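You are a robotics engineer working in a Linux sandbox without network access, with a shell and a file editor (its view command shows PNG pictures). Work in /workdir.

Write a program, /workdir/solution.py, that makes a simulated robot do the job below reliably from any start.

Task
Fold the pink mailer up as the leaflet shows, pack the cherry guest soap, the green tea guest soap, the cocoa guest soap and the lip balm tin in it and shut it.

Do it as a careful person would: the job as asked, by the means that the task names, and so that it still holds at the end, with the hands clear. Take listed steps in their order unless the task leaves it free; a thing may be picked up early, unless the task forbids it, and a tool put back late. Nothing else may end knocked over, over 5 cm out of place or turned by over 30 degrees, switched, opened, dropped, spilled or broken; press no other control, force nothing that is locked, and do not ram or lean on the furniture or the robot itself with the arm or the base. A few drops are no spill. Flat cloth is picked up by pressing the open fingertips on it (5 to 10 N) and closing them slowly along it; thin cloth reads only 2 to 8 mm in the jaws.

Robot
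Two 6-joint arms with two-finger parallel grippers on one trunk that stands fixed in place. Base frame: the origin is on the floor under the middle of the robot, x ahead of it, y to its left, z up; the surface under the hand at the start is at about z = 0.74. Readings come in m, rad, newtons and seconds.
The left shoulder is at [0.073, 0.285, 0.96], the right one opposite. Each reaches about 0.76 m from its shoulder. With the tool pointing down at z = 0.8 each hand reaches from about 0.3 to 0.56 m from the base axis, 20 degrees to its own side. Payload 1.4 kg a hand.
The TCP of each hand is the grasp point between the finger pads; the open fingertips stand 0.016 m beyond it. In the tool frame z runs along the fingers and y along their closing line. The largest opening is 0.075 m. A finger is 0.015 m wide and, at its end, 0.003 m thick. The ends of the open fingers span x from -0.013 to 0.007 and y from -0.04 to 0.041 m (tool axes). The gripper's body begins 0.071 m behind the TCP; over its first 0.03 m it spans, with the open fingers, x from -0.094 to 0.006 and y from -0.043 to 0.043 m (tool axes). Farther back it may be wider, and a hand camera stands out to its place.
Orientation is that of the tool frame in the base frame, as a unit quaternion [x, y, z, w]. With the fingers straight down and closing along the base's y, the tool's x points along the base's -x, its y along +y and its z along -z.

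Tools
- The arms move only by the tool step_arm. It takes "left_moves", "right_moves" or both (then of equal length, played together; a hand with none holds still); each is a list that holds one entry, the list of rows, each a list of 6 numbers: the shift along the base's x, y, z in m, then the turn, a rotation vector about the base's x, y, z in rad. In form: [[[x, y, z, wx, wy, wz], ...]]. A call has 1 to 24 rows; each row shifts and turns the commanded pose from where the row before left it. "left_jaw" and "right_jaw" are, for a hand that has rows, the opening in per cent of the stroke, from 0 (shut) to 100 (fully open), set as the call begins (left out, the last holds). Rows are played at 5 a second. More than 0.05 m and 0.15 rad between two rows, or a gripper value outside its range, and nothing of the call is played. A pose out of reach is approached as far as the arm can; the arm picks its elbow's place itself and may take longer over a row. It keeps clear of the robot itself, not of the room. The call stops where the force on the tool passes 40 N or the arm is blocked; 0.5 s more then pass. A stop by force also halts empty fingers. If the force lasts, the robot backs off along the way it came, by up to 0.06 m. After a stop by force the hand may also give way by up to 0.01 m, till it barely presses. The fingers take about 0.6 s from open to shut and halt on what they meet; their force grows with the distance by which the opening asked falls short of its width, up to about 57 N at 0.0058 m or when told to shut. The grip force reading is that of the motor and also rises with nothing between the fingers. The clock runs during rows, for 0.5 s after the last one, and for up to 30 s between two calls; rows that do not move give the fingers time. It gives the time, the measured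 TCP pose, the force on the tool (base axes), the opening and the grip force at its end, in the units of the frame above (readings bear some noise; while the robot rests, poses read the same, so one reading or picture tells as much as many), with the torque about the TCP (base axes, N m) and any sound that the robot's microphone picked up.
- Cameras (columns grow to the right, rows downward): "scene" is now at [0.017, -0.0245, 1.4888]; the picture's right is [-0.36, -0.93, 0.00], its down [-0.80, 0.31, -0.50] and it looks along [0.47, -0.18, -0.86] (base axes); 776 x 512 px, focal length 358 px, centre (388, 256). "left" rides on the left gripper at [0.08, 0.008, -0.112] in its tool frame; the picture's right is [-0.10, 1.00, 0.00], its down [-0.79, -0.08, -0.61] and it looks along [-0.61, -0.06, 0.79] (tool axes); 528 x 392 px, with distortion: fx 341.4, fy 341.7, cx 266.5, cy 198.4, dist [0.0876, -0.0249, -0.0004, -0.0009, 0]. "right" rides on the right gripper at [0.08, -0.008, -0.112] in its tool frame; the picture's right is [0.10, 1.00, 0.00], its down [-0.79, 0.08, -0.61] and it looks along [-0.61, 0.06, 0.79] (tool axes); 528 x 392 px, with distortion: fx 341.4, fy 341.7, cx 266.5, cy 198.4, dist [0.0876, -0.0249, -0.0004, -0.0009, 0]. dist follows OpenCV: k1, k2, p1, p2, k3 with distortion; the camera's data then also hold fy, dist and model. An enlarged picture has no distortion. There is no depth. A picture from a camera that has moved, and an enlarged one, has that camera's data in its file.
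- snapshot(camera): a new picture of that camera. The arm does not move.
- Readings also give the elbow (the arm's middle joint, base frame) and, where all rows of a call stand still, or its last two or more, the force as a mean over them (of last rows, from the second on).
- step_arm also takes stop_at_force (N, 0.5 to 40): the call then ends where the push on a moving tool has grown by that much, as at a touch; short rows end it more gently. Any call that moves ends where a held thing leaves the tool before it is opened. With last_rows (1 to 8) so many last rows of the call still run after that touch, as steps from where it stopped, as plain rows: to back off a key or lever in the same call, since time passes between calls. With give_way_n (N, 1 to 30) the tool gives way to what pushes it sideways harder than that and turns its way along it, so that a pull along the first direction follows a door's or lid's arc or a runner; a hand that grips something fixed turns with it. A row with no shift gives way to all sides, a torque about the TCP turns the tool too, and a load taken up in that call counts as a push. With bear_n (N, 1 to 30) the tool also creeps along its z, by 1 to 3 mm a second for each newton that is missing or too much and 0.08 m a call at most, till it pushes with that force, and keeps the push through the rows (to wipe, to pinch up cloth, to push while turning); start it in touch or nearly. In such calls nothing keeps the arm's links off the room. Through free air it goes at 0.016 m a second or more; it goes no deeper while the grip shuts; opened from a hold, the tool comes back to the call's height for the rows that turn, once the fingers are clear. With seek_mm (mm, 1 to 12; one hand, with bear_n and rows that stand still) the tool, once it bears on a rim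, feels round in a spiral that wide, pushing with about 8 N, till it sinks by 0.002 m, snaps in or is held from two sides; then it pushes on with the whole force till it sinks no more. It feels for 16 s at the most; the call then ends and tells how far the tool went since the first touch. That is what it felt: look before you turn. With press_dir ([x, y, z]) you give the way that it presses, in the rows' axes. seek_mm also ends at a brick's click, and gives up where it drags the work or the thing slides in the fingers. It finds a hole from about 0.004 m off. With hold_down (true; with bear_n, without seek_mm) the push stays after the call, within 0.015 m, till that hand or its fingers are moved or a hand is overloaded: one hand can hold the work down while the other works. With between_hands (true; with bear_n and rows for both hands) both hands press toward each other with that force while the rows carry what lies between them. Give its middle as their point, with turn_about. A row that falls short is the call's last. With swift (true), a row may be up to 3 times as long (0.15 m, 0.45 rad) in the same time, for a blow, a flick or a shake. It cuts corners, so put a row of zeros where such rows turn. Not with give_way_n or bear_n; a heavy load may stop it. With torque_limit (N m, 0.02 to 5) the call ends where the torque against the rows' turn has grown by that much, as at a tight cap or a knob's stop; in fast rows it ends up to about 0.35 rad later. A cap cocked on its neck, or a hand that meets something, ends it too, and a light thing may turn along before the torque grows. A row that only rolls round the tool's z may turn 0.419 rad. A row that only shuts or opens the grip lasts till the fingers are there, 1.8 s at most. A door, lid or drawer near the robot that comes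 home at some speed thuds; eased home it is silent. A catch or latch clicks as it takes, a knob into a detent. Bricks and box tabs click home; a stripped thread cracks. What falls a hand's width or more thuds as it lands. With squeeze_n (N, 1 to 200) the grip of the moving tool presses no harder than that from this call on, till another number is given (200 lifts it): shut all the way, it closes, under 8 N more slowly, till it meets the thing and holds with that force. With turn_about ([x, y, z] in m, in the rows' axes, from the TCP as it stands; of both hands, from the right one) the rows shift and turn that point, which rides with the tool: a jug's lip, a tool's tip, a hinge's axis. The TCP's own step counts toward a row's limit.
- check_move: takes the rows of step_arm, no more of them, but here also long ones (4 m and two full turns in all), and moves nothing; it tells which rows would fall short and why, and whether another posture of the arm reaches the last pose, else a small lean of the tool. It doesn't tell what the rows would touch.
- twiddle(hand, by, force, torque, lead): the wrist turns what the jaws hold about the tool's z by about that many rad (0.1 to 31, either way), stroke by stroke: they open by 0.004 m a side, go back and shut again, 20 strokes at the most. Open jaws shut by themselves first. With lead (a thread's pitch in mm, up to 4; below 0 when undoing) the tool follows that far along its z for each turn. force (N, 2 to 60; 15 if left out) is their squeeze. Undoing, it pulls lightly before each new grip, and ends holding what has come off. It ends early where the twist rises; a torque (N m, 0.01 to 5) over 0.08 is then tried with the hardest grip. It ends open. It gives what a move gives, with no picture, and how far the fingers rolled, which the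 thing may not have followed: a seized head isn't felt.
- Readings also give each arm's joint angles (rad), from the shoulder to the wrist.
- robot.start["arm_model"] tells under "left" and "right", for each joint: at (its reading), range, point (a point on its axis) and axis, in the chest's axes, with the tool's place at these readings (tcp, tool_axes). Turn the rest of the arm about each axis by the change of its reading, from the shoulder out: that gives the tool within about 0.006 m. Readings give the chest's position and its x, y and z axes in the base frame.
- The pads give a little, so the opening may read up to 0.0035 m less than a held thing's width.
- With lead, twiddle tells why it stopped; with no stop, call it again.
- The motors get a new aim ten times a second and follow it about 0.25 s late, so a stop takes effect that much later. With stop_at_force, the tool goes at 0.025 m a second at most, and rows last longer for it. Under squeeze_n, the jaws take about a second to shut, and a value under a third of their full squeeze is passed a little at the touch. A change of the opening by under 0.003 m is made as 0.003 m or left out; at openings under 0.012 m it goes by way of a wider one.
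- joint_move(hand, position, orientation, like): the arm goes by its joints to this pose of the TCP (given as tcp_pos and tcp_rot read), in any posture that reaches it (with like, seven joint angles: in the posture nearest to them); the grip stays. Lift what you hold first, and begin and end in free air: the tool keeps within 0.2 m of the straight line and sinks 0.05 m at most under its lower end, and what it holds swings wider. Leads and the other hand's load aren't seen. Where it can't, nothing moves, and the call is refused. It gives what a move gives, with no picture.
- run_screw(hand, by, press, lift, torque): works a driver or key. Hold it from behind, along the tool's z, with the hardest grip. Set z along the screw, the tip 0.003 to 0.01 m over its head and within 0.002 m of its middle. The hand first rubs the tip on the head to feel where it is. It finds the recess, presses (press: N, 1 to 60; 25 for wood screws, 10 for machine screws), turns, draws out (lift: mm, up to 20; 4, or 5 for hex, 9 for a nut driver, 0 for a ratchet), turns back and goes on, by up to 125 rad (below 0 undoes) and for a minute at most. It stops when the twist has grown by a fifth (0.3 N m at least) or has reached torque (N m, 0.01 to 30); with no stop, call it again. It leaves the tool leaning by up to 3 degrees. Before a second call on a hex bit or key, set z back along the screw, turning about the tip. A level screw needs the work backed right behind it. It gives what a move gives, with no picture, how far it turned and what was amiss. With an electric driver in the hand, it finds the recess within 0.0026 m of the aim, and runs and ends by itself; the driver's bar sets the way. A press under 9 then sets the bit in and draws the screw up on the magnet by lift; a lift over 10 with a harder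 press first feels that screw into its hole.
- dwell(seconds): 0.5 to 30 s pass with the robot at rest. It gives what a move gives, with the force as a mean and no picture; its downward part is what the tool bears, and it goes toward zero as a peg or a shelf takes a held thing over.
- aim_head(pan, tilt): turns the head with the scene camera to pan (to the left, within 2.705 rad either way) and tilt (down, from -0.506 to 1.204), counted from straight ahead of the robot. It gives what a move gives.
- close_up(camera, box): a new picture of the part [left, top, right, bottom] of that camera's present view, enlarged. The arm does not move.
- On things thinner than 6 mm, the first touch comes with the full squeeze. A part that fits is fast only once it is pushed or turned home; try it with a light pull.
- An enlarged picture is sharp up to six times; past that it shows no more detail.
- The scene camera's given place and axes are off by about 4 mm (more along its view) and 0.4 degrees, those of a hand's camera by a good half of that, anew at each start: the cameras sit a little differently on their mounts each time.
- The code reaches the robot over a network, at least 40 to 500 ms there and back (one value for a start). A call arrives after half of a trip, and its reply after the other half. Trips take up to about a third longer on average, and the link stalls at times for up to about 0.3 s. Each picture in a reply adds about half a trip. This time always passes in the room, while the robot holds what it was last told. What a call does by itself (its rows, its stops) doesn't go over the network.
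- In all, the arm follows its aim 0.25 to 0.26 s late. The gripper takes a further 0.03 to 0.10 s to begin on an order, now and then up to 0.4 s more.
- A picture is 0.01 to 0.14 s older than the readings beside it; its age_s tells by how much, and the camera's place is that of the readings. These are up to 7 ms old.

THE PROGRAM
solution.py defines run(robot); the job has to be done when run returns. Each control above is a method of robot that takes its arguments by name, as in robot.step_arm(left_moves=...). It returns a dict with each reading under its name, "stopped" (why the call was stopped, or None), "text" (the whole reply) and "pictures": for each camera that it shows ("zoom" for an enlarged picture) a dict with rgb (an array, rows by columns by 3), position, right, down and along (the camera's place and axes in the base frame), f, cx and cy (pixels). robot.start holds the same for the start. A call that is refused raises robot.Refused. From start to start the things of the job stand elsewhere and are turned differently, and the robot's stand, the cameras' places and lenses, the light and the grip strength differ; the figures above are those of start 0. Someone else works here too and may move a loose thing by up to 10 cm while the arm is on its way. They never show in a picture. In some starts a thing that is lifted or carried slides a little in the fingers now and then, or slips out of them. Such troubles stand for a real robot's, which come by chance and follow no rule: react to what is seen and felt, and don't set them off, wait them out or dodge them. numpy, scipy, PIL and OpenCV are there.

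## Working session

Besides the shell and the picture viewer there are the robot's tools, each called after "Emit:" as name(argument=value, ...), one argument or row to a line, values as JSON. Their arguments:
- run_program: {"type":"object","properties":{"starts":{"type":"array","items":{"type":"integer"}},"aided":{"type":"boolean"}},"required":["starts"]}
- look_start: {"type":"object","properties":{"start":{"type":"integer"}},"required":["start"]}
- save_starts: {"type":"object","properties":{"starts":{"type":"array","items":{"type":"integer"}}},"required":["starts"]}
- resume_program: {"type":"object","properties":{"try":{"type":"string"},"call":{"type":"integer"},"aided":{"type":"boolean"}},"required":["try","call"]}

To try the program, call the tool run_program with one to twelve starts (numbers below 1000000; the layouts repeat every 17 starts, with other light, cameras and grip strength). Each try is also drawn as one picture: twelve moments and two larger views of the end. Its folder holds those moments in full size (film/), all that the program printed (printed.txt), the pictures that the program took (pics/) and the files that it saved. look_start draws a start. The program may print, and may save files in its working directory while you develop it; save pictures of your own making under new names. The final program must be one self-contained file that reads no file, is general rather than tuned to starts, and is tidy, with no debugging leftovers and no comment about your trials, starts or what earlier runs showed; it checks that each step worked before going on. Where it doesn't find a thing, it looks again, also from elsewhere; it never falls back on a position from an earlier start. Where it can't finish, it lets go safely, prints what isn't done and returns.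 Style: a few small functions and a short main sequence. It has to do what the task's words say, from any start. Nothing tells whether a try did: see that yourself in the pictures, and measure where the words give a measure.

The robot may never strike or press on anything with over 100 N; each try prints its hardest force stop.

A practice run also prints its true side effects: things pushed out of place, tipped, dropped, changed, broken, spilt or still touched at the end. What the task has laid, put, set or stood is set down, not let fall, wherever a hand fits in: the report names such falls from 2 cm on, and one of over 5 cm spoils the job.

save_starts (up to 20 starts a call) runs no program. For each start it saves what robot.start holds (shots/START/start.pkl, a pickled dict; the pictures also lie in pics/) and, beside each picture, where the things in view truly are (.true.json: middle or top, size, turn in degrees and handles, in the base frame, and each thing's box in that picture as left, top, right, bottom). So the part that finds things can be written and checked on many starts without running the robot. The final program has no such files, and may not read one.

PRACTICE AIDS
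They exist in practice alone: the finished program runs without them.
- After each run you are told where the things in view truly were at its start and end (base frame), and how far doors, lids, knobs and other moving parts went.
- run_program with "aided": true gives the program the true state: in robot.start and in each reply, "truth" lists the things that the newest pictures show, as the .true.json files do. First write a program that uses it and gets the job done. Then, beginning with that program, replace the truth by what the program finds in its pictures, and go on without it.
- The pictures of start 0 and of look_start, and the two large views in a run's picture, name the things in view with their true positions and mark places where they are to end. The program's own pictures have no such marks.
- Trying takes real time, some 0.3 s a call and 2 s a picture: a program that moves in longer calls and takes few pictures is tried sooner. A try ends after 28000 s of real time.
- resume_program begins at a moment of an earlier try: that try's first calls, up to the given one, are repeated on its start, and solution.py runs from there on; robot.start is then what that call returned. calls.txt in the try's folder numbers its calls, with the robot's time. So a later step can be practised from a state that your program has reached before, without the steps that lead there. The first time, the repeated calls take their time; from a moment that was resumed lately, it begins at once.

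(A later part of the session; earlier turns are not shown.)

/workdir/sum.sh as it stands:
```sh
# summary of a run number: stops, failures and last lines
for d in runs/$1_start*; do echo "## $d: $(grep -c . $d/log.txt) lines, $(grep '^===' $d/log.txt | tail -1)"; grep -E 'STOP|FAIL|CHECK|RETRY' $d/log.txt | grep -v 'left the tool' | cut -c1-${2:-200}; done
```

Emit:
run_program(
  starts=[0,2,3,5,8,10,13,15],
  aided=true,
)

```text
start 0: the program ran to its end; ended at 496 s after 348 calls; force stops 0; side effects: mailer right back ear is still touched; mailer left side is still touched; mailer left inner is still touched; mailer right front ear is still touched; mailer left roll is still touched; picture: runs/141_start0/film.png
truly, at the start (base frame, m): pink mailer middle [0.461, -0.183, 0.741], turned -96.0 degrees; cherry guest soap middle [0.39, 0.135, 0.757], turned -88.0 degrees; pink mailer inside top [0.465, -0.183, 0.743], turned -96.0 degrees; green tea guest soap middle [0.489, 0.139, 0.757], turned -88.0 degrees; cocoa guest soap middle [0.352, -0.506, 0.757], turned -110.0 degrees; lip balm tin middle [0.446, -0.54, 0.757], turned -110.0 degrees; pink mailer right front ear middle [0.354, -0.301, 0.741], turned to -0.0 degrees (shut 90.0, open 0.0); pink mailer left front ear middle [0.38, -0.045, 0.741], turned to -0.0 degrees (shut 90.0, open 0.0); pink mailer right wall top middle [0.444, -0.352, 0.741], turned to 0.0 degrees (shut 90.0, open 0.0); pink mailer right outer wall middle [0.448, -0.317, 0.741], turned to 0.0 degrees (shut 90.0, open 0.0); pink mailer right inner wall middle [0.441, -0.386, 0.741], turned to 0.0 degrees (shut 90.0, open 0.0); pink mailer front wall middle [0.366, -0.173, 0.741], turned to 0.0 degrees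 (shut 90.0, open 0.0); order board middle [0.439, 0.137, 0.744], turned -88.0 degrees; pink mailer left wall top middle [0.478, -0.014, 0.741], turned to 0.0 degrees (shut 90.0, open 0.0); pink mailer left inner wall middle [0.481, 0.021, 0.741], turned to 0.0 degrees (shut 90.0, open 0.0); sample board middle [0.399, -0.523, 0.744], turned -110.0 degrees
truly, at the end (base frame, m): pink mailer middle [0.378, -0.201, 0.742], turned -89.0 degrees; cherry guest soap middle [0.39, 0.135, 0.757], turned -88.0 degrees; pink mailer inside top [0.382, -0.201, 0.743], turned -89.0 degrees; cocoa guest soap middle [0.352, -0.506, 0.757], turned -110.0 degrees; pink mailer left back ear middle [0.411, -0.101, 0.772], turned to 89.6 degrees (shut 90.0, open 0.0); pink mailer right back ear middle [0.416, -0.3, 0.772], turned to 91.7 degrees (shut 90.0, open 0.0); pink mailer left outer wall middle [0.375, -0.098, 0.773], turned to 89.6 degrees (shut 90.0, open 0.0); pink mailer left inner wall middle [0.376, -0.105, 0.774], turned to 95.2 degrees (shut 90.0, open 0.0); pink mailer left wall top middle [0.376, -0.101, 0.805], turned to 85.3 degrees (shut 90.0, open 0.0); pink mailer right outer wall middle [0.381, -0.336, 0.742], turned to 0.8 degrees (shut 90.0, open 0.0); pink mailer right front ear middle [0.343, -0.302, 0.773], turned to 90.4 degrees (shut 90.0, open 0.0); pink mailer left front ear middle [0.338, -0.102, 0.773], turned to 89.5 degrees (shut 90.0, open 0.0); pink mailer right wall top middle [0.382, -0.371, 0.742], turned to 0.0 degrees (shut 90.0, open 0.0); pink mailer left lid wing middle [0.438, -0.084, 0.868], turned to 0.1 degrees (shut 90.0, open 0.0); pink mailer back wall middle [0.442, -0.2, 0.773], turned to 90.1 degrees (shut 90.0, open 0.0);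 pink mailer right lid wing middle [0.443, -0.315, 0.868], turned to 2.4 degrees (shut 90.0, open 0.0)
truly, parts that move: pink mailer right front ear turns from 90 (shut) to 0 (open) degrees: -0 at the start, -0 to 163.2 on the way, 90.4 at the end; pink mailer left front ear turns from 90 (shut) to 0 (open) degrees: -0 at the start, -0 to 154.2 on the way, 89.5 at the end; pink mailer right wall top turns from 90 (shut) to 0 (open) degrees: 0 at the start, 0 to 0 on the way, 0 at the end; pink mailer right outer wall turns from 90 (shut) to 0 (open) degrees: 0 at the start, 0 to 12.3 on the way, 0.8 at the end; pink mailer right inner wall turns from 90 (shut) to 0 (open) degrees: 0 at the start, 0 to 0 on the way, -0 at the end; pink mailer front wall turns from 90 (shut) to 0 (open) degrees: 0 at the start, 0 to 93.3 on the way, 86.5 at the end; pink mailer left wall top turns from 90 (shut) to 0 (open) degrees: 0 at the start, 0 to 98.1 on the way, 85.3 at the end; pink mailer left inner wall turns from 90 (shut) to 0 (open) degrees: 0 at the start, 0 to 110.4 on the way, 95.2 at the end
Trouble: the tabs of the left wall do not click in.
Trouble: the tabs of the left wall do not click in.
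Trouble: the tabs of the left wall do not click in.

start 2: the program ran to its end; ended at 401 s after 248 calls; force stops 0; side effects: mailer right back ear is still touched; mailer right front ear is still touched; picture: runs/141_start2/film.png
truly, at the start (base frame, m): pink mailer middle [0.305, -0.045, 0.741], turned -108.0 degrees; cherry guest soap middle [0.33, 0.339, 0.757], turned -121.0 degrees; pink mailer inside top [0.308, -0.046, 0.743], turned -108.0 degrees; green tea guest soap middle [0.415, 0.287, 0.757], turned -121.0 degrees; cocoa guest soap middle [0.363, -0.349, 0.757], turned 130.0 degrees; lip balm tin middle [0.287, -0.413, 0.757], turned 130.0 degrees; pink mailer left wall top middle [0.356, 0.117, 0.741], turned to 0.0 degrees (shut 90.0, open 0.0); pink mailer left outer wall middle [0.345, 0.084, 0.741], turned to 0.0 degrees (shut 90.0, open 0.0); pink mailer left inner wall middle [0.366, 0.15, 0.741], turned to 0.0 degrees (shut 90.0, open 0.0); pink mailer left front ear middle [0.254, 0.107, 0.741], turned to -0.0 degrees (shut 90.0, open 0.0); pink mailer right outer wall middle [0.264, -0.173, 0.741], turned to 0.0 degrees (shut 90.0, open 0.0); pink mailer left back ear middle [0.433, 0.049, 0.741], turned to 0.0 degrees (shut 90.0, open 0.0); pink mailer right wall top middle [0.253, -0.206, 0.741], turned to 0.0 degrees (shut 90.0, open 0.0); pink mailer right back ear middle [0.355, -0.196, 0.741], turned to 0.0 degrees (shut 90.0, open 0.0); pink mailer right inner wall middle [0.243, -0.239, 0.741], turned to 0.0 degrees (shut 90.0, open 0.0); pink mailer front wall middle [0.214, -0.016, 0.741], turned to 0.0 degrees (shut 90.0, open 0.0)
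truly, at the end (base frame, m): pink mailer middle [0.348, -0.034, 0.742], turned -92.0 degrees; cherry guest soap middle [0.33, 0.339, 0.757], turned -121.0 degrees; pink mailer inside top [0.352, -0.034, 0.743], turned -92.0 degrees; green tea guest soap middle [0.415, 0.287, 0.757], turned -121.0 degrees; cocoa guest soap middle [0.363, -0.349, 0.757], turned 130.0 degrees; lip balm tin middle [0.287, -0.413, 0.757], turned 130.0 degrees; pink mailer right back ear middle [0.381, -0.135, 0.772], turned to 89.1 degrees (shut 90.0, open 0.0); pink mailer left wall top middle [0.351, 0.066, 0.805], turned to 80.3 degrees (shut 90.0, open 0.0); pink mailer left inner wall middle [0.351, 0.063, 0.775], turned to 99.0 degrees (shut 90.0, open 0.0); pink mailer left front ear middle [0.315, 0.067, 0.773], turned to 89.6 degrees (shut 90.0, open 0.0); pink mailer left outer wall middle [0.351, 0.07, 0.773], turned to 89.6 degrees (shut 90.0, open 0.0); pink mailer right outer wall middle [0.344, -0.169, 0.742], turned to 0.7 degrees (shut 90.0, open 0.0); pink mailer left back ear middle [0.387, 0.065, 0.772], turned to 89.6 degrees (shut 90.0, open 0.0); pink mailer right front ear middle [0.309, -0.132, 0.773], turned to 91.0 degrees (shut 90.0, open 0.0); pink mailer right wall top middle [0.343, -0.204, 0.742], turned to 0.0 degrees (shut 90.0, open 0.0); pink mailer left lid wing middle [0.417, 0.08, 0.868], turned to 0.1 degrees (shut 90.0, open 0.0)
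truly, parts that move: pink mailer left wall top turns from 90 (shut) to 0 (open) degrees: 0 at the start, 0 to 98.5 on the way, 80.3 at the end; pink mailer left outer wall turns from 90 (shut) to 0 (open) degrees: 0 at the start, 0 to 90.4 on the way, 89.6 at the end; pink mailer left inner wall turns from 90 (shut) to 0 (open) degrees: 0 at the start, 0 to 103.5 on the way, 99 at the end; pink mailer left front ear turns from 90 (shut) to 0 (open) degrees: -0 at the start, -0.6 to 154.6 on the way, 89.6 at the end; pink mailer right outer wall turns from 90 (shut) to 0 (open) degrees: 0 at the start, 0 to 11.8 on the way, 0.7 at the end; pink mailer left back ear turns from 90 (shut) to 0 (open) degrees: 0 at the start, -1.4 to 158 on the way, 89.6 at the end; pink mailer right wall top turns from 90 (shut) to 0 (open) degrees: 0 at the start, 0 to 0 on the way, 0 at the end; pink mailer right back ear turns from 90 (shut) to 0 (open) degrees: 0 at the start, -5.3 to 157.7 on the way, 89.1 at the end
Trouble: the tabs of the left wall do not click in.
The left hand is not clear: the left hand finds no clear way.
Trouble: the left hand finds no clear way.

start 3: the program ran to its end; ended at 556 s after 388 calls; force stops 0; side effects: mailer right back ear is still touched; mailer right inner is still touched; mailer left side is still touched; mailer left inner is still touched; mailer left roll is still touched; picture: runs/141_start3/film.png
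truly, at the start (base frame, m): pink mailer middle [0.432, -0.198, 0.741], turned -74.0 degrees; cherry guest soap middle [0.451, 0.137, 0.757], turned -116.0 degrees; pink mailer inside top [0.436, -0.197, 0.743], turned -74.0 degrees; green tea guest soap middle [0.541, 0.094, 0.757], turned -116.0 degrees; cocoa guest soap middle [0.371, -0.5, 0.757], turned -90.0 degrees; lip balm tin middle [0.471, -0.5, 0.757], turned -90.0 degrees; pink mailer right front ear middle [0.376, -0.347, 0.741], turned to -0.0 degrees (shut 90.0, open 0.0); pink mailer left inner wall middle [0.376, -0.001, 0.741], turned to 0.0 degrees (shut 90.0, open 0.0); pink mailer right outer wall middle [0.469, -0.328, 0.741], turned to 0.0 degrees (shut 90.0, open 0.0); pink mailer left front ear middle [0.306, -0.1, 0.741], turned to -0.0 degrees (shut 90.0, open 0.0); pink mailer right wall top middle [0.478, -0.361, 0.741], turned to 0.0 degrees (shut 90.0, open 0.0); pink mailer left wall top middle [0.385, -0.034, 0.741], turned to 0.0 degrees (shut 90.0, open 0.0); pink mailer front wall middle [0.34, -0.224, 0.741], turned to 0.0 degrees (shut 90.0, open 0.0); pink mailer right inner wall middle [0.488, -0.394, 0.741], turned to 0.0 degrees (shut 90.0, open 0.0); pink mailer left outer wall middle [0.395, -0.068, 0.741], turned to 0.0 degrees (shut 90.0, open 0.0); sample board middle [0.421, -0.5, 0.744], turned -90.0 degrees
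truly, at the end (base frame, m): pink mailer middle [0.455, -0.123, 0.741], turned -84.0 degrees; cherry guest soap middle [0.451, 0.138, 0.757], turned -116.0 degrees; pink mailer inside top [0.459, -0.123, 0.743], turned -84.0 degrees; green tea guest soap middle [0.541, 0.095, 0.757], turned -116.0 degrees; cocoa guest soap middle [0.371, -0.5, 0.757], turned -90.0 degrees; lip balm tin middle [0.471, -0.5, 0.757], turned -90.0 degrees; pink mailer left back ear middle [0.48, -0.02, 0.772], turned to 89.9 degrees (shut 90.0, open 0.0); pink mailer right back ear middle [0.502, -0.214, 0.772], turned to 98.8 degrees (shut 90.0, open 0.0); pink mailer left inner wall middle [0.445, -0.027, 0.773], turned to 88.9 degrees (shut 90.0, open 0.0); pink mailer left outer wall middle [0.444, -0.021, 0.773], turned to 90.4 degrees (shut 90.0, open 0.0); pink mailer left wall top middle [0.444, -0.025, 0.804], turned to 91.6 degrees (shut 90.0, open 0.0); pink mailer right inner wall middle [0.47, -0.252, 0.766], turned to 103.9 degrees (shut 90.0, open 0.0); pink mailer right outer wall middle [0.47, -0.254, 0.756], turned to 26.6 degrees (shut 90.0, open 0.0); pink mailer right front ear middle [0.429, -0.222, 0.773], turned to 98.5 degrees (shut 90.0, open 0.0); pink mailer left front ear middle [0.408, -0.028, 0.773], turned to 90.0 degrees (shut 90.0, open 0.0); pink mailer right wall top middle [0.473, -0.281, 0.773], turned to 70.0 degrees (shut 90.0, open 0.0)
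truly, parts that move: pink mailer right front ear turns from 90 (shut) to 0 (open) degrees: -0 at the start, -0 to 172 on the way, 98.5 at the end; pink mailer left inner wall turns from 90 (shut) to 0 (open) degrees: 0 at the start, 0 to 114.3 on the way, 88.9 at the end; pink mailer right outer wall turns from 90 (shut) to 0 (open) degrees: 0 at the start, 0 to 90.4 on the way, 26.6 at the end; pink mailer left front ear turns from 90 (shut) to 0 (open) degrees: -0 at the start, -0.4 to 151.3 on the way, 90 at the end; pink mailer right wall top turns from 90 (shut) to 0 (open) degrees: 0 at the start, -2 to 98.4 on the way, 70 at the end; pink mailer left wall top turns from 90 (shut) to 0 (open) degrees: 0 at the start, 0 to 92.7 on the way, 91.6 at the end; pink mailer front wall turns from 90 (shut) to 0 (open) degrees: 0 at the start, 0 to 92.5 on the way, 86.3 at the end; pink mailer right inner wall turns from 90 (shut) to 0 (open) degrees: 0 at the start, -1.9 to 110.4 on the way, 103.9 at the end
Trouble: the right wall does not close.
Trouble: the right_front_ear does not fold.
Trouble: the right wall does not close.

start 5: the program ran to its end; ended at 506 s after 408 calls; force stops 0; side effects: mailer right back ear is still touched; mailer right inner is still touched; mailer left side is still touched; mailer left inner is still touched; mailer left roll is still touched; picture: runs/141_start5/film.png
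truly, at the start (base frame, m): pink mailer middle [0.294, -0.122, 0.741], turned -90.0 degrees; cherry guest soap middle [0.338, 0.173, 0.757], turned 7.0 degrees; pink mailer inside top [0.298, -0.122, 0.743], turned -90.0 degrees; green tea guest soap middle [0.326, 0.273, 0.757], turned 7.0 degrees; cocoa guest soap middle [0.441, -0.498, 0.757], turned 71.0 degrees; lip balm tin middle [0.346, -0.466, 0.757], turned 71.0 degrees; pink mailer left outer wall middle [0.294, 0.013, 0.741], turned to 0.0 degrees (shut 90.0, open 0.0); pink mailer left wall top middle [0.295, 0.048, 0.741], turned to 0.0 degrees (shut 90.0, open 0.0); pink mailer left inner wall middle [0.295, 0.082, 0.741], turned to 0.0 degrees (shut 90.0, open 0.0); pink mailer left back ear middle [0.389, 0.006, 0.741], turned to 0.0 degrees (shut 90.0, open 0.0); pink mailer back wall middle [0.389, -0.122, 0.741], turned to -0.0 degrees (shut 90.0, open 0.0); sample board middle [0.394, -0.482, 0.744], turned 71.0 degrees; pink mailer left lid wing middle [0.485, -0.007, 0.741], turned to 0.0 degrees (shut 90.0, open 0.0); order board middle [0.332, 0.223, 0.744], turned 7.0 degrees; pink mailer lid middle [0.483, -0.123, 0.741], turned to 0.0 degrees (shut 90.0, open 0.0); pink mailer right outer wall middle [0.293, -0.257, 0.741], turned to 0.0 degrees (shut 90.0, open 0.0)
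truly, at the end (base frame, m): pink mailer middle [0.416, -0.126, 0.741], turned -91.0 degrees; cherry guest soap middle [0.338, 0.173, 0.757], turned 7.0 degrees; green tea guest soap middle [0.326, 0.273, 0.757], turned 7.0 degrees; cocoa guest soap middle [0.441, -0.498, 0.757], turned 71.0 degrees; lip balm tin middle [0.346, -0.466, 0.757], turned 71.0 degrees; pink mailer left back ear middle [0.454, -0.026, 0.773], turned to 89.9 degrees (shut 90.0, open 0.0); pink mailer right back ear middle [0.452, -0.221, 0.773], turned to 99.9 degrees (shut 90.0, open 0.0); pink mailer left outer wall middle [0.417, -0.023, 0.773], turned to 90.3 degrees (shut 90.0, open 0.0); pink mailer left inner wall middle [0.417, -0.029, 0.773], turned to 89.8 degrees (shut 90.0, open 0.0); pink mailer left wall top middle [0.417, -0.026, 0.804], turned to 90.7 degrees (shut 90.0, open 0.0); pink mailer right inner wall middle [0.415, -0.255, 0.764], turned to 92.8 degrees (shut 90.0, open 0.0); pink mailer right outer wall middle [0.415, -0.258, 0.755], turned to 24.2 degrees (shut 90.0, open 0.0); pink mailer right front ear middle [0.378, -0.22, 0.773], turned to 99.9 degrees (shut 90.0, open 0.0); pink mailer right wall top middle [0.415, -0.286, 0.771], turned to 81.9 degrees (shut 90.0, open 0.0); pink mailer back wall middle [0.482, -0.126, 0.773], turned to 87.6 degrees (shut 90.0, open 0.0); pink mailer left lid wing middle [0.486, -0.011, 0.868], turned to 1.4 degrees (shut 90.0, open 0.0)
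truly, parts that move: pink mailer left outer wall turns from 90 (shut) to 0 (open) degrees: 0 at the start, 0 to 90.4 on the way, 90.3 at the end; pink mailer left wall top turns from 90 (shut) to 0 (open) degrees: 0 at the start, -2.5 to 91 on the way, 90.7 at the end; pink mailer left inner wall turns from 90 (shut) to 0 (open) degrees: 0 at the start, -2.3 to 119.7 on the way, 89.8 at the end; pink mailer left back ear turns from 90 (shut) to 0 (open) degrees: 0 at the start, -1.4 to 149.1 on the way, 89.9 at the end; pink mailer back wall turns from 90 (shut) to 0 (open) degrees: -0 at the start, -0 to 137.6 on the way, 87.6 at the end; pink mailer left lid wing turns from 90 (shut) to 0 (open) degrees: 0 at the start, 0 to 1.6 on the way, 1.4 at the end; pink mailer lid turns from 90 (shut) to 0 (open) degrees: 0 at the start, -7.7 to 4.1 on the way, 0.5 at the end; pink mailer right outer wall turns from 90 (shut) to 0 (open) degrees: 0 at the start, 0 to 90.4 on the way, 24.2 at the end
Trouble: the tabs of the left wall do not click in.
Trouble: the right wall does not close.
Trouble: the right wall does not close.

start 8: the program ran to its end; ended at 743 s after 560 calls; force stops 0; side effects: mailer lid is still touched; picture: runs/141_start8/film.png
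truly, at the start (base frame, m): pink mailer middle [0.317, -0.068, 0.741], turned -85.0 degrees; cherry guest soap middle [0.292, 0.235, 0.757], turned -107.0 degrees; pink mailer inside top [0.321, -0.067, 0.743], turned -85.0 degrees; green tea guest soap middle [0.388, 0.206, 0.757], turned -107.0 degrees; cocoa guest soap middle [0.401, -0.453, 0.757], turned 67.0 degrees; lip balm tin middle [0.309, -0.414, 0.757], turned 67.0 degrees; pink mailer right inner wall middle [0.334, -0.271, 0.741], turned to 0.0 degrees (shut 90.0, open 0.0); pink mailer right wall top middle [0.331, -0.237, 0.741], turned to 0.0 degrees (shut 90.0, open 0.0); pink mailer left outer wall middle [0.306, 0.067, 0.741], turned to 0.0 degrees (shut 90.0, open 0.0); pink mailer right outer wall middle [0.329, -0.202, 0.741], turned to 0.0 degrees (shut 90.0, open 0.0); pink mailer left wall top middle [0.303, 0.102, 0.741], turned to 0.0 degrees (shut 90.0, open 0.0); pink mailer left front ear middle [0.212, 0.052, 0.741], turned to -0.0 degrees (shut 90.0, open 0.0); pink mailer right front ear middle [0.234, -0.204, 0.741], turned to -0.0 degrees (shut 90.0, open 0.0); pink mailer left inner wall middle [0.3, 0.136, 0.741], turned to 0.0 degrees (shut 90.0, open 0.0); pink mailer left back ear middle [0.4, 0.068, 0.741], turned to 0.0 degrees (shut 90.0, open 0.0); pink mailer right back ear middle [0.422, -0.188, 0.741], turned to 0.0 degrees (shut 90.0, open 0.0)
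truly, at the end (base frame, m): pink mailer middle [0.298, -0.036, 0.741], turned -103.0 degrees; cherry guest soap middle [0.344, 0.007, 0.752], turned 166.0 degrees; pink mailer inside top [0.302, -0.037, 0.743], turned -103.0 degrees; green tea guest soap middle [0.287, -0.027, 0.752], turned 160.0 degrees; pink mailer tuck flap middle [0.223, -0.019, 0.787], turned to 61.7 degrees (shut 90.0, open 0.0); pink mailer front wall middle [0.236, -0.022, 0.773], turned to 91.2 degrees (shut 90.0, open 0.0); pink mailer lid middle [0.298, -0.036, 0.808], turned to 85.7 degrees (shut 90.0, open 0.0); pink mailer right lid wing middle [0.275, -0.123, 0.784], turned to 93.6 degrees (shut 90.0, open 0.0); pink mailer right front ear middle [0.242, -0.126, 0.771], turned to 89.6 degrees (shut 90.0, open 0.0); pink mailer left lid wing middle [0.316, 0.054, 0.784], turned to 91.9 degrees (shut 90.0, open 0.0); pink mailer right wall top middle [0.275, -0.133, 0.805], turned to 89.9 degrees (shut 90.0, open 0.0); pink mailer left front ear middle [0.286, 0.07, 0.771], turned to 89.6 degrees (shut 90.0, open 0.0); pink mailer left wall top middle [0.32, 0.062, 0.805], turned to 90.4 degrees (shut 90.0, open 0.0); pink mailer right inner wall middle [0.276, -0.13, 0.773], turned to 89.4 degrees (shut 90.0, open 0.0); pink mailer left inner wall middle [0.319, 0.058, 0.773], turned to 89.0 degrees (shut 90.0, open 0.0); pink mailer right outer wall middle [0.275, -0.137, 0.773], turned to 89.6 degrees (shut 90.0, open 0.0)
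truly, parts that move: pink mailer right inner wall turns from 90 (shut) to 0 (open) degrees: 0 at the start, -0.6 to 108.6 on the way, 89.4 at the end; pink mailer right wall top turns from 90 (shut) to 0 (open) degrees: 0 at the start, -0.8 to 98.4 on the way, 89.9 at the end; pink mailer left outer wall turns from 90 (shut) to 0 (open) degrees: 0 at the start, 0 to 90.4 on the way, 89.6 at the end; pink mailer right outer wall turns from 90 (shut) to 0 (open) degrees: 0 at the start, 0 to 90.4 on the way, 89.6 at the end; pink mailer left wall top turns from 90 (shut) to 0 (open) degrees: 0 at the start, -0.2 to 96.9 on the way, 90.4 at the end; pink mailer left front ear turns from 90 (shut) to 0 (open) degrees: -0 at the start, -0.5 to 155.3 on the way, 89.6 at the end; pink mailer right front ear turns from 90 (shut) to 0 (open) degrees: -0 at the start, -0 to 160.2 on the way, 89.6 at the end; pink mailer left inner wall turns from 90 (shut) to 0 (open) degrees: 0 at the start, -0.1 to 105.1 on the way, 89 at the end
Trouble: the lid does not stay shut.
Trouble: the lid does not stay shut.
Trouble: the lid does not stay shut.

start 10: the program ran to its end; ended at 270 s after 205 calls; force stops 0; side effects: mailer front is still touched; picture: runs/141_start10/film.png
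truly, at the start (base frame, m): pink mailer middle [0.471, -0.1, 0.741], turned -114.0 degrees; cherry guest soap middle [0.455, 0.191, 0.757], turned -63.0 degrees; pink mailer inside top [0.475, -0.101, 0.743], turned -114.0 degrees; green tea guest soap middle [0.544, 0.237, 0.757], turned -63.0 degrees; cocoa guest soap middle [0.421, -0.45, 0.757], turned -90.0 degrees; lip balm tin middle [0.521, -0.45, 0.757], turned -90.0 degrees; pink mailer right front ear middle [0.333, -0.18, 0.741], turned to -0.0 degrees (shut 90.0, open 0.0); pink mailer right outer wall middle [0.417, -0.223, 0.741], turned to 0.0 degrees (shut 90.0, open 0.0); pink mailer right wall top middle [0.403, -0.255, 0.741], turned to 0.0 degrees (shut 90.0, open 0.0); pink mailer right inner wall middle [0.39, -0.287, 0.741], turned to 0.0 degrees (shut 90.0, open 0.0); pink mailer front wall middle [0.384, -0.062, 0.741], turned to 0.0 degrees (shut 90.0, open 0.0); pink mailer right back ear middle [0.506, -0.255, 0.741], turned to 0.0 degrees (shut 90.0, open 0.0); pink mailer left front ear middle [0.436, 0.056, 0.741], turned to -0.0 degrees (shut 90.0, open 0.0); pink mailer back wall middle [0.559, -0.138, 0.741], turned to -0.0 degrees (shut 90.0, open 0.0); pink mailer right lid wing middle [0.6, -0.282, 0.741], turned to 0.0 degrees (shut 90.0, open 0.0); pink mailer left outer wall middle [0.525, 0.024, 0.741], turned to 0.0 degrees (shut 90.0, open 0.0)
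truly, at the end (base frame, m): pink mailer middle [0.518, -0.039, 0.742], turned -115.0 degrees; cherry guest soap middle [0.455, 0.191, 0.757], turned -63.0 degrees; pink mailer inside top [0.522, -0.041, 0.743], turned -115.0 degrees; green tea guest soap middle [0.544, 0.237, 0.757], turned -63.0 degrees; cocoa guest soap middle [0.421, -0.45, 0.757], turned -90.0 degrees; lip balm tin middle [0.521, -0.45, 0.757], turned -90.0 degrees; pink mailer front wall middle [0.442, -0.004, 0.766], turned to 50.3 degrees (shut 90.0, open 0.0); pink mailer left front ear middle [0.498, 0.112, 0.765], turned to 1.4 degrees (shut 90.0, open 0.0); pink mailer left outer wall middle [0.576, 0.083, 0.742], turned to 0.4 degrees (shut 90.0, open 0.0); pink mailer left wall top middle [0.591, 0.114, 0.742], turned to 1.1 degrees (shut 90.0, open 0.0); pink mailer right front ear middle [0.387, -0.12, 0.764], turned to -1.2 degrees (shut 90.0, open 0.0); order board middle [0.499, 0.214, 0.744], turned -63.0 degrees; pink mailer left inner wall middle [0.605, 0.145, 0.744], turned to 1.2 degrees (shut 90.0, open 0.0); pink mailer back wall middle [0.602, -0.079, 0.755], turned to 24.8 degrees (shut 90.0, open 0.0); pink mailer left back ear middle [0.655, 0.038, 0.755], turned to 0.9 degrees (shut 90.0, open 0.0); pink mailer right outer wall middle [0.461, -0.162, 0.742], turned to 0.4 degrees (shut 90.0, open 0.0)
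truly, parts that move: pink mailer right front ear turns from 90 (shut) to 0 (open) degrees: -0 at the start, -1.2 to -0 on the way, -1.2 at the end; pink mailer right outer wall turns from 90 (shut) to 0 (open) degrees: 0 at the start, 0 to 2 on the way, 0.4 at the end; pink mailer right wall top turns from 90 (shut) to 0 (open) degrees: 0 at the start, 0 to 1 on the way, 0.4 at the end; pink mailer right inner wall turns from 90 (shut) to 0 (open) degrees: 0 at the start, 0 to 1.1 on the way, 0.7 at the end; pink mailer front wall turns from 90 (shut) to 0 (open) degrees: 0 at the start, 0 to 122 on the way, 50.3 at the end; pink mailer right back ear turns from 90 (shut) to 0 (open) degrees: 0 at the start, 0 to 11.4 on the way, 1.5 at the end; pink mailer left front ear turns from 90 (shut) to 0 (open) degrees: -0 at the start, -1.6 to 1.4 on the way, 1.4 at the end; pink mailer back wall turns from 90 (shut) to 0 (open) degrees: -0 at the start, -0 to 67.4 on the way, 24.8 at the end
Trouble: the back wall does not stay up.
Trouble: the back wall does not stay up.
Trouble: the back wall does not stay up.

start 13: the program ran to its end; ended at 705 s after 540 calls; force stops 0; side effects: none; picture: runs/141_start13/film.png
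truly, at the start (base frame, m): pink mailer middle [0.373, -0.16, 0.741], turned -86.0 degrees; cherry guest soap middle [0.438, 0.176, 0.757], turned 101.0 degrees; pink mailer inside top [0.377, -0.16, 0.743], turned -86.0 degrees; green tea guest soap middle [0.34, 0.156, 0.757], turned 101.0 degrees; cocoa guest soap middle [0.433, -0.527, 0.757], turned 73.0 degrees; lip balm tin middle [0.338, -0.497, 0.757], turned 73.0 degrees; pink mailer left front ear middle [0.269, -0.039, 0.741], turned to -0.0 degrees (shut 90.0, open 0.0); sample board middle [0.386, -0.512, 0.744], turned 73.0 degrees; pink mailer right inner wall middle [0.389, -0.363, 0.741], turned to 0.0 degrees (shut 90.0, open 0.0); pink mailer left outer wall middle [0.362, -0.025, 0.741], turned to 0.0 degrees (shut 90.0, open 0.0); pink mailer left wall top middle [0.359, 0.01, 0.741], turned to 0.0 degrees (shut 90.0, open 0.0); pink mailer left inner wall middle [0.357, 0.044, 0.741], turned to 0.0 degrees (shut 90.0, open 0.0); pink mailer right wall top middle [0.386, -0.329, 0.741], turned to 0.0 degrees (shut 90.0, open 0.0); pink mailer front wall middle [0.278, -0.167, 0.741], turned to 0.0 degrees (shut 90.0, open 0.0); pink mailer right front ear middle [0.289, -0.295, 0.741], turned to -0.0 degrees (shut 90.0, open 0.0); pink mailer right outer wall middle [0.383, -0.294, 0.741], turned to 0.0 degrees (shut 90.0, open 0.0)
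truly, at the end (base frame, m): pink mailer middle [0.335, -0.074, 0.741], turned -107.0 degrees; cherry guest soap middle [0.384, -0.034, 0.752], turned -18.0 degrees; pink mailer inside top [0.339, -0.075, 0.743], turned -107.0 degrees; green tea guest soap middle [0.323, -0.069, 0.752], turned 164.0 degrees; lip balm tin middle [0.299, -0.127, 0.752], turned 106.0 degrees; pink mailer tuck flap middle [0.277, -0.056, 0.862], turned to 72.7 degrees (shut 90.0, open 0.0); pink mailer right lid wing middle [0.305, -0.161, 0.823], turned to 89.4 degrees (shut 90.0, open 0.0); pink mailer lid middle [0.347, -0.077, 0.841], turned to 52.5 degrees (shut 90.0, open 0.0); pink mailer right wall top middle [0.305, -0.17, 0.805], turned to 89.3 degrees (shut 90.0, open 0.0); pink mailer right front ear middle [0.272, -0.159, 0.771], turned to 89.6 degrees (shut 90.0, open 0.0); pink mailer right inner wall middle [0.307, -0.166, 0.774], turned to 90.0 degrees (shut 90.0, open 0.0); pink mailer right outer wall middle [0.304, -0.173, 0.773], turned to 89.6 degrees (shut 90.0, open 0.0); pink mailer right back ear middle [0.339, -0.18, 0.771], turned to 89.6 degrees (shut 90.0, open 0.0); pink mailer front wall middle [0.274, -0.055, 0.773], turned to 91.0 degrees (shut 90.0, open 0.0); pink mailer left lid wing middle [0.359, 0.013, 0.823], turned to 95.1 degrees (shut 90.0, open 0.0); pink mailer back wall middle [0.395, -0.092, 0.773], turned to 91.2 degrees (shut 90.0, open 0.0)
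truly, parts that move: pink mailer left front ear turns from 90 (shut) to 0 (open) degrees: -0 at the start, -0 to 158.3 on the way, 89.6 at the end; pink mailer right inner wall turns from 90 (shut) to 0 (open) degrees: 0 at the start, 0 to 108 on the way, 90 at the end; pink mailer left outer wall turns from 90 (shut) to 0 (open) degrees: 0 at the start, 0 to 90.5 on the way, 89.6 at the end; pink mailer left wall top turns from 90 (shut) to 0 (open) degrees: 0 at the start, 0 to 94.7 on the way, 89.9 at the end; pink mailer left inner wall turns from 90 (shut) to 0 (open) degrees: 0 at the start, 0 to 110.2 on the way, 89.4 at the end; pink mailer right wall top turns from 90 (shut) to 0 (open) degrees: 0 at the start, 0 to 98.1 on the way, 89.3 at the end; pink mailer front wall turns from 90 (shut) to 0 (open) degrees: 0 at the start, 0 to 92.1 on the way, 91 at the end; pink mailer right front ear turns from 90 (shut) to 0 (open) degrees: -0 at the start, -0 to 159.7 on the way, 89.6 at the end
Trouble: the lid does not stay shut.
Trouble: the lid does not stay shut.
Trouble: the lid does not stay shut.

start 15: the program ran to its end; ended at 229 s after 155 calls; force stops 0; side effects: mailer left front ear is still touched; mailer left back ear is still touched; picture: runs/141_start15/film.png
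truly, at the start (base frame, m): pink mailer middle [0.446, -0.094, 0.741], turned -62.0 degrees; cherry guest soap middle [0.39, 0.283, 0.757], turned -99.0 degrees; pink mailer inside top [0.45, -0.092, 0.743], turned -62.0 degrees; green tea guest soap middle [0.488, 0.267, 0.757], turned -99.0 degrees; cocoa guest soap middle [0.371, -0.4, 0.757], turned -90.0 degrees; lip balm tin middle [0.471, -0.4, 0.757], turned -90.0 degrees; pink mailer right front ear middle [0.424, -0.252, 0.741], turned to -0.0 degrees (shut 90.0, open 0.0); pink mailer left front ear middle [0.302, -0.025, 0.741], turned to -0.0 degrees (shut 90.0, open 0.0); pink mailer left inner wall middle [0.35, 0.086, 0.741], turned to 0.0 degrees (shut 90.0, open 0.0); pink mailer left wall top middle [0.366, 0.056, 0.741], turned to 0.0 degrees (shut 90.0, open 0.0); pink mailer left outer wall middle [0.382, 0.025, 0.741], turned to 0.0 degrees (shut 90.0, open 0.0); sample board middle [0.421, -0.4, 0.744], turned -90.0 degrees; pink mailer front wall middle [0.362, -0.139, 0.741], turned to 0.0 degrees (shut 90.0, open 0.0); pink mailer right outer wall middle [0.51, -0.213, 0.741], turned to 0.0 degrees (shut 90.0, open 0.0); pink mailer right wall top middle [0.527, -0.244, 0.741], turned to 0.0 degrees (shut 90.0, open 0.0); pink mailer right inner wall middle [0.543, -0.274, 0.741], turned to 0.0 degrees (shut 90.0, open 0.0)
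truly, at the end (base frame, m): pink mailer middle [0.43, -0.07, 0.741], turned -91.0 degrees; cherry guest soap middle [0.39, 0.283, 0.757], turned -99.0 degrees; green tea guest soap middle [0.488, 0.267, 0.757], turned -99.0 degrees; cocoa guest soap middle [0.371, -0.4, 0.757], turned -90.0 degrees; lip balm tin middle [0.471, -0.4, 0.757], turned -90.0 degrees; pink mailer left back ear middle [0.486, 0.032, 0.782], turned to 82.7 degrees (shut 90.0, open 0.0); pink mailer left outer wall middle [0.433, 0.065, 0.742], turned to 0.0 degrees (shut 90.0, open 0.0); pink mailer left front ear middle [0.396, 0.031, 0.773], turned to 89.1 degrees (shut 90.0, open 0.0); pink mailer right lid wing middle [0.552, -0.188, 0.853], turned to 0.1 degrees (shut 90.0, open 0.0); pink mailer left wall top middle [0.434, 0.1, 0.742], turned to 0.0 degrees (shut 90.0, open 0.0); pink mailer left inner wall middle [0.435, 0.134, 0.742], turned to -0.0 degrees (shut 90.0, open 0.0); pink mailer back wall middle [0.509, -0.072, 0.769], turned to 61.6 degrees (shut 90.0, open 0.0); pink mailer right back ear middle [0.506, -0.2, 0.768], turned to -0.9 degrees (shut 90.0, open 0.0); pink mailer left lid wing middle [0.557, 0.043, 0.853], turned to 1.3 degrees (shut 90.0, open 0.0); pink mailer front wall middle [0.365, -0.069, 0.773], turned to 87.9 degrees (shut 90.0, open 0.0); pink mailer lid middle [0.554, -0.073, 0.852], turned to -0.4 degrees (shut 90.0, open 0.0)
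truly, parts that move: pink mailer right front ear turns from 90 (shut) to 0 (open) degrees: -0 at the start, -0.2 to 0.1 on the way, -0.2 at the end; pink mailer left front ear turns from 90 (shut) to 0 (open) degrees: -0 at the start, -0 to 159.2 on the way, 89.1 at the end; pink mailer left inner wall turns from 90 (shut) to 0 (open) degrees: 0 at the start, 0 to 0 on the way, -0 at the end; pink mailer left wall top turns from 90 (shut) to 0 (open) degrees: 0 at the start, 0 to 0 on the way, 0 at the end; pink mailer left outer wall turns from 90 (shut) to 0 (open) degrees: 0 at the start, 0 to 1.3 on the way, 0 at the end; pink mailer front wall turns from 90 (shut) to 0 (open) degrees: 0 at the start, 0 to 104.1 on the way, 87.9 at the end; pink mailer right outer wall turns from 90 (shut) to 0 (open) degrees: 0 at the start, 0 to 6.3 on the way, -0 at the end; pink mailer right wall top turns from 90 (shut) to 0 (open) degrees: 0 at the start, 0 to 4.4 on the way, 0.9 at the end
```

```bash
cd /workdir; bash sum.sh 141 170; grep -n -A28 '=== .* lock' runs/141_start0/log.txt | head -60 | cut -c1-190
```

```text
## runs/141_start0: 305 lines, === 348 FAILED t=495 real=1266
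RETRY Trouble: the tabs of the left wall do not click in. attempt fold_box fold_side lock require
RETRY Trouble: the tabs of the left wall do not click in. attempt fold_box fold_side lock require
RETRY Trouble: the tabs of the left wall do not click in. attempt fold_box fold_side lock require
RETRY Trouble: the tabs of the left wall do not click in. attempt fold_box fold_side lock require
FAILED RuntimeError('too many troubles') old_side(hand)
=== 348 FAILED t=495 real=1266
## runs/141_start10: 173 lines, === 205 FAILED t=270 real=674
RETRY Trouble: the back wall does not stay up. attempt fold_box stand_walls raise_back_wall require
RETRY Trouble: the back wall does not stay up. attempt fold_box stand_walls raise_back_wall require
RETRY Trouble: the back wall does not stay up. attempt fold_box stand_walls raise_back_wall require
RETRY Trouble: the back wall does not stay up. attempt fold_box stand_walls raise_back_wall require
FAILED RuntimeError('too many troubles') nd_walls(rig)
=== 205 FAILED t=270 real=674
## runs/141_start13: 446 lines, === 540 FAILED t=704 real=1483
RETRY Trouble: the lid does not stay shut. attempt close_box shut_lid require
RETRY Trouble: the lid does not stay shut. attempt close_box shut_lid require
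RETRY Trouble: the lid does not stay shut. attempt close_box shut_lid require
RETRY Trouble: the lid does not stay shut. attempt close_box shut_lid require
FAILED RuntimeError('too many troubles') 
=== 540 FAILED t=704 real=1483
## runs/141_start15: 111 lines, === 155 FAILED t=228 real=552
FAILED ValueError('negative dimensions are not allowed') "/workdir/src/i_sides.py", line 67, in stand_lid
=== 155 FAILED t=228 real=552
## runs/141_start2: 205 lines, === 248 FAILED t=400 real=921
RETRY Trouble: the tabs of the left wall do not click in. attempt fold_box fold_side lock require
RETRY The left hand is not clear: the left hand finds no clear way. clear_hands park travel route require
RETRY Trouble: the left hand finds no clear way. attempt take_stock inspect view_from travel route require
   STOPPED l q[55 15 143 -18 38 43] aim[61 6 145 -5 42 50] ['left hand out of reach, approached as far as the arm can', "left joints allow a turn about the tool's z of"]
   CHECK left hand would fall short: row 1 (row 1: the arm would meet the robot's body; short by 0.045 m and 0.0 rad; no clear posture reaches the last pose from here; it
247 let_go/withdraw l[-7 95 60]P[0 0 0]w39.8/0  STOP left hand out of reach, approached as far as the arm can
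RETRY The left hand is not clear: left hand out of reach, approached as far as the arm can. clear_hands let_go withdraw go play require
FAILED RuntimeError('too many troubles') ^^^^^^^^^^^^^^^^^^^^^^^^^^^^^^^^^^^^^^^^^^^^^
=== 248 FAILED t=400 real=921
## runs/141_start3: 343 lines, === 388 FAILED t=556 real=1476
   STOPPED l q[49 50 95 -5 36 34] aim[49 58 100 6 31 33] ["left joints allow a turn about the tool's z of", 'stopped in row 5 (left hand)']
233 lock/press l[49 98 26]P[0 0 0]w15.4/0 li=89 lt=90 M[419 -153 -3 0] STOP stopped in row 5 (left hand): the arm was blocked; the commanded pose is now the measured one
   STOPPED l q[49 50 95 -5 36 33] aim[49 57 99 5 31 34] r q[9 29 150 -54 8 7] aim[9 32 152 -45 7 7] ["left joints allow a turn about the tool's z of", "right joints allow
235 lock/press l[50 98 26]P[0 0 0]w15.4/0  STOP stopped in row 8 (left hand): the arm was blocked; the commanded pose is now the measured one
RETRY Trouble: the right wall does not close. attempt fold_box fold_side roll_over require
RETRY Trouble: the right_front_ear does not fold. attempt fold_box fold_side fold_ears fold_ear push_round require
RETRY Trouble: the right wall does not close. attempt fold_box fold_side roll_over require
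RETRY Trouble: the right wall does not close. attempt fold_box fold_side roll_over require
FAILED RuntimeError('too many troubles') in fold_box
=== 388 FAILED t=556 real=1476
## runs/141_start5: 355 lines, === 408 FAILED t=506 real=1318
RETRY Trouble: the tabs of the left wall do not click in. attempt fold_box fold_side lock require
   STOPPED l q[49 45 106 -14 31 33] aim[49 53 109 0 28 32] ["left joints allow a turn about the tool's z of", 'stopped in row 12 (left hand)']
290 lock/press l[47 97 26]P[0 0 0]w15.4/0 lt=89 li=91 STOP stopped in row 12 (left hand): the arm was blocked; the commanded pose is now the measured one
RETRY Trouble: the right wall does not close. attempt fold_box fold_side roll_over require
RETRY Trouble: the right wall does not close. attempt fold_box fold_side roll_over require
RETRY Trouble: the right wall does not close. attempt fold_box fold_side roll_over require
FAILED RuntimeError('too many troubles') in fold_box
=== 408 FAILED t=506 real=1318
## runs/141_start8: 460 lines, === 560 FAILED t=743 real=1593
RETRY Trouble: the lid does not stay shut. attempt close_box shut_lid require
RETRY Trouble: the lid does not stay shut. attempt close_box shut_lid require
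RETRY Trouble: the lid does not stay shut. attempt close_box shut_lid require
   STOPPED r q[62 29 106 43 5 -12] aim[62 32 108 40 1 -12] ['right hand out of reach, approached as far as the arm can', "right joints allow a turn about the tool's z of"
   CHECK right hand would fall short: row 1 (row 1: the arm would meet the robot's body; short by 0.031 m and 0.087 rad; no clear posture reaches the last pose from here;
559 close_box/shut_lid r[-66 1 63]P[0 0 0]w60.4/1 T=62 STOP right hand out of reach, approached as far as the arm can
RETRY Trouble: right hand out of reach, approached as far as the arm can. attempt close_box shut_lid do go play require
FAILED RuntimeError('too many troubles') ^^^^^^^^^^^^^^^^^^^^^^^^^^^^^^^^^^^^^^^^^^^^^^^^^^^^^^^^^
=== 560 FAILED t=743 real=1593
149:=== 211 lock left t=304 real=717
150-212 lock/press l[43 100 23]P[1 1 -5]w8.6/24 
151-213 lock/press l[42 101 21]P[1 2 -7]w8.6/24 lt=71 li=109
152-214 lock/press l[41 104 19]P[1 3 -9]w8.9/25 
153-215 lock/press l[41 105 18]P[1 3 -8]w8.9/25 lt=74 li=106
154-216 lock/press l[44 101 23]P[0 1 -5]w8.9/25 lt=78 li=102
155-RETRY Trouble: the tabs of the left wall do not click in. attempt fold_box fold_side lock require
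156-=== 216 TROUBLE t=320 real=768
157-218 let_go/withdraw l[45 100 25]P[-0 -0 -0]w8.9/25 
158-219 let_go/withdraw l[45 100 25]P[-0 0 0]w39.9/0 li=101
159-220 let_go/withdraw l[5 98 53]P[-2 1 3]w39.9/0 
160-222 park/travel l[102 288 463]P[-1 0 0]w39.9/0 F=86
161-224 clear_hands/press_down r[39 98 16]P[1 -0 -8]w2.0/57 
162-=== 224 take_stock t=330 real=795
163-227 track  297/0.67 moved [1 -1 -1] err [ 0.4  0.2 -0.5] rfe90(93) lfe88(90) rt0(0) ro-13(1) ri0(-0) lt1(78) li1(101) rbe95(91) lo82(90) lbe84(90) rw2(2) L2(1) lw5(1) T-0(-1) 
164-=== 227 hold_box right t=332 real=803
165-   place l [376 -197 -0] -> [376 -197 -0] 2.4 [43 61 26 99] [16 65 10 99] rim 35
166-228 hold_box/press_down r[39 97 16]P[0 -0 -8]w2.0/57 
167-231 track  257/0.58 255/0.58 moved [-0 -0 -0] err [ 0.4 -0.2 -0.6] ro-13(1) lt1(78) li1(101) lo82(90) lbe84(90) 
168-=== 231 raise_flap left t=336 real=814
169-234 track  245/0.76 moved [0 1 0] err [ 0.8  0.4 -0.3] ro-13(1) lt1(78) li1(101) lo82(90) lbe82(90) 
170-235 fold_side/raise_flap r[39 102 18]P[-1 -1 -3]w2.0/57 ro=12 M[379 -201 1 12]
171-236 fold_side/raise_flap l[-13 196 36]P[1 -3 -1] 
172-237 raise_flap/press_down r[38 96 16]P[1 0 -9]w2.0/57 ro=1 M[380 -198 0 0]
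173-238 fold_side/raise_flap l[-15 167 37]P[1 -3 -1] 
174-239 fold_side/raise_flap l[-10 144 49]P[1 -3 -2] 
175-240 fold_side/raise_flap l[-6 126 53]P[1 -2 -0] 
176-241 fold_side/raise_flap l[2 108 48]P[1 -4 -3] 
177-242 fold_side/raise_flap l[13 106 93]P[-3 2 5] lt=80
--
191:=== 255 lock left t=363 real=885
192-256 lock/press l[42 100 20]P[0 2 -3]w8.6/34 
193-257 lock/press l[41 101 19]P[1 2 -6]w8.6/33 
194-258 lock/press l[40 104 16]P[1 3 -7]w8.6/33 
195-259 lock/press l[40 104 16]P[1 3 -7]w8.6/34 
196-260 lock/press l[42 100 20]P[-0 1 -3]w8.9/34 lt=82 li=99
197-RETRY Trouble: the tabs of the left wall do not click in. attempt fold_box fold_side lock require
198-=== 260 TROUBLE t=379 real=933
199-262 let_go/withdraw l[43 99 22]P[-0 0 0]w8.9/34 
200-263 let_go/withdraw l[43 98 23]P[0 0 0]w39.9/0 
201-264 let_go/withdraw l[3 96 54]P[-1 1 2]w39.9/0 
202-266 park/travel l[71 143 267]P[-3 1 3]w39.9/0 F=84
203-268 clear_hands/press_down r[39 98 16]P[0 -0 -8]w2.0/57 
204-=== 268 take_stock t=389 real=959
205-271 track  322/0.68 moved [0 -1 -0] err [ 1.   0.3 -0. ] rfe91(93) lfe89(90) rt0(0) ro-13(1) ri0(-0) lt3(82) li3(98) rbe95(91) lo90(90) lbe88(90) rw4(2) L1(1) lw6(1) T1(-1) 
206-=== 271 hold_box right t=391 real=966
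207-   place l [375 -197 -0] -> [375 -197 -0] 2.0 [43 60 26 99] [16 66 11 99] rim 35
208-272 hold_box/press_down r[39 97 16]P[1 -0 -9]w2.0/57 
209-275 track  301/0.63 moved [-0 -0 -0] err [ 1.   0.1 -0. ] ro-13(1) lt3(82) li3(98) 
210-=== 275 raise_flap left t=395 real=978
211-278 track  273/0.80 moved [0 0 -0] err [ 1.4  0.3 -0.1] ro-13(1) lt3(82) li3(98) 
212-279 fold_side/raise_flap r[36 102 18]P[3 -2 -5]w2.0/57 ro=12 F=86 rbe=93 M[372 -204 3 12]
213-280 fold_side/raise_flap l[-16 199 35]P[1 -4 -3] 
214-281 raise_flap/press_down r[38 97 16]P[-1 1 -8]w2.0/57 rfe=90 ro=1 rbe=88 M[385 -195 -2 1]
215-282 fold_side/raise_flap l[-15 168 39]P[1 -3 -2] 
216-283 fold_side/raise_flap l[-11 145 47]P[1 -4 -2] 
217-284 fold_side/raise_flap l[-6 127 51]P[1 -3 -1] 
218-285 fold_side/raise_flap l[4 107 49]P[2 -5 -4] rbe=92 M[378 -200 2 0]
219-286 fold_side/raise_flap l[12 108 93]P[-3 3 6] rfe=92
--
```

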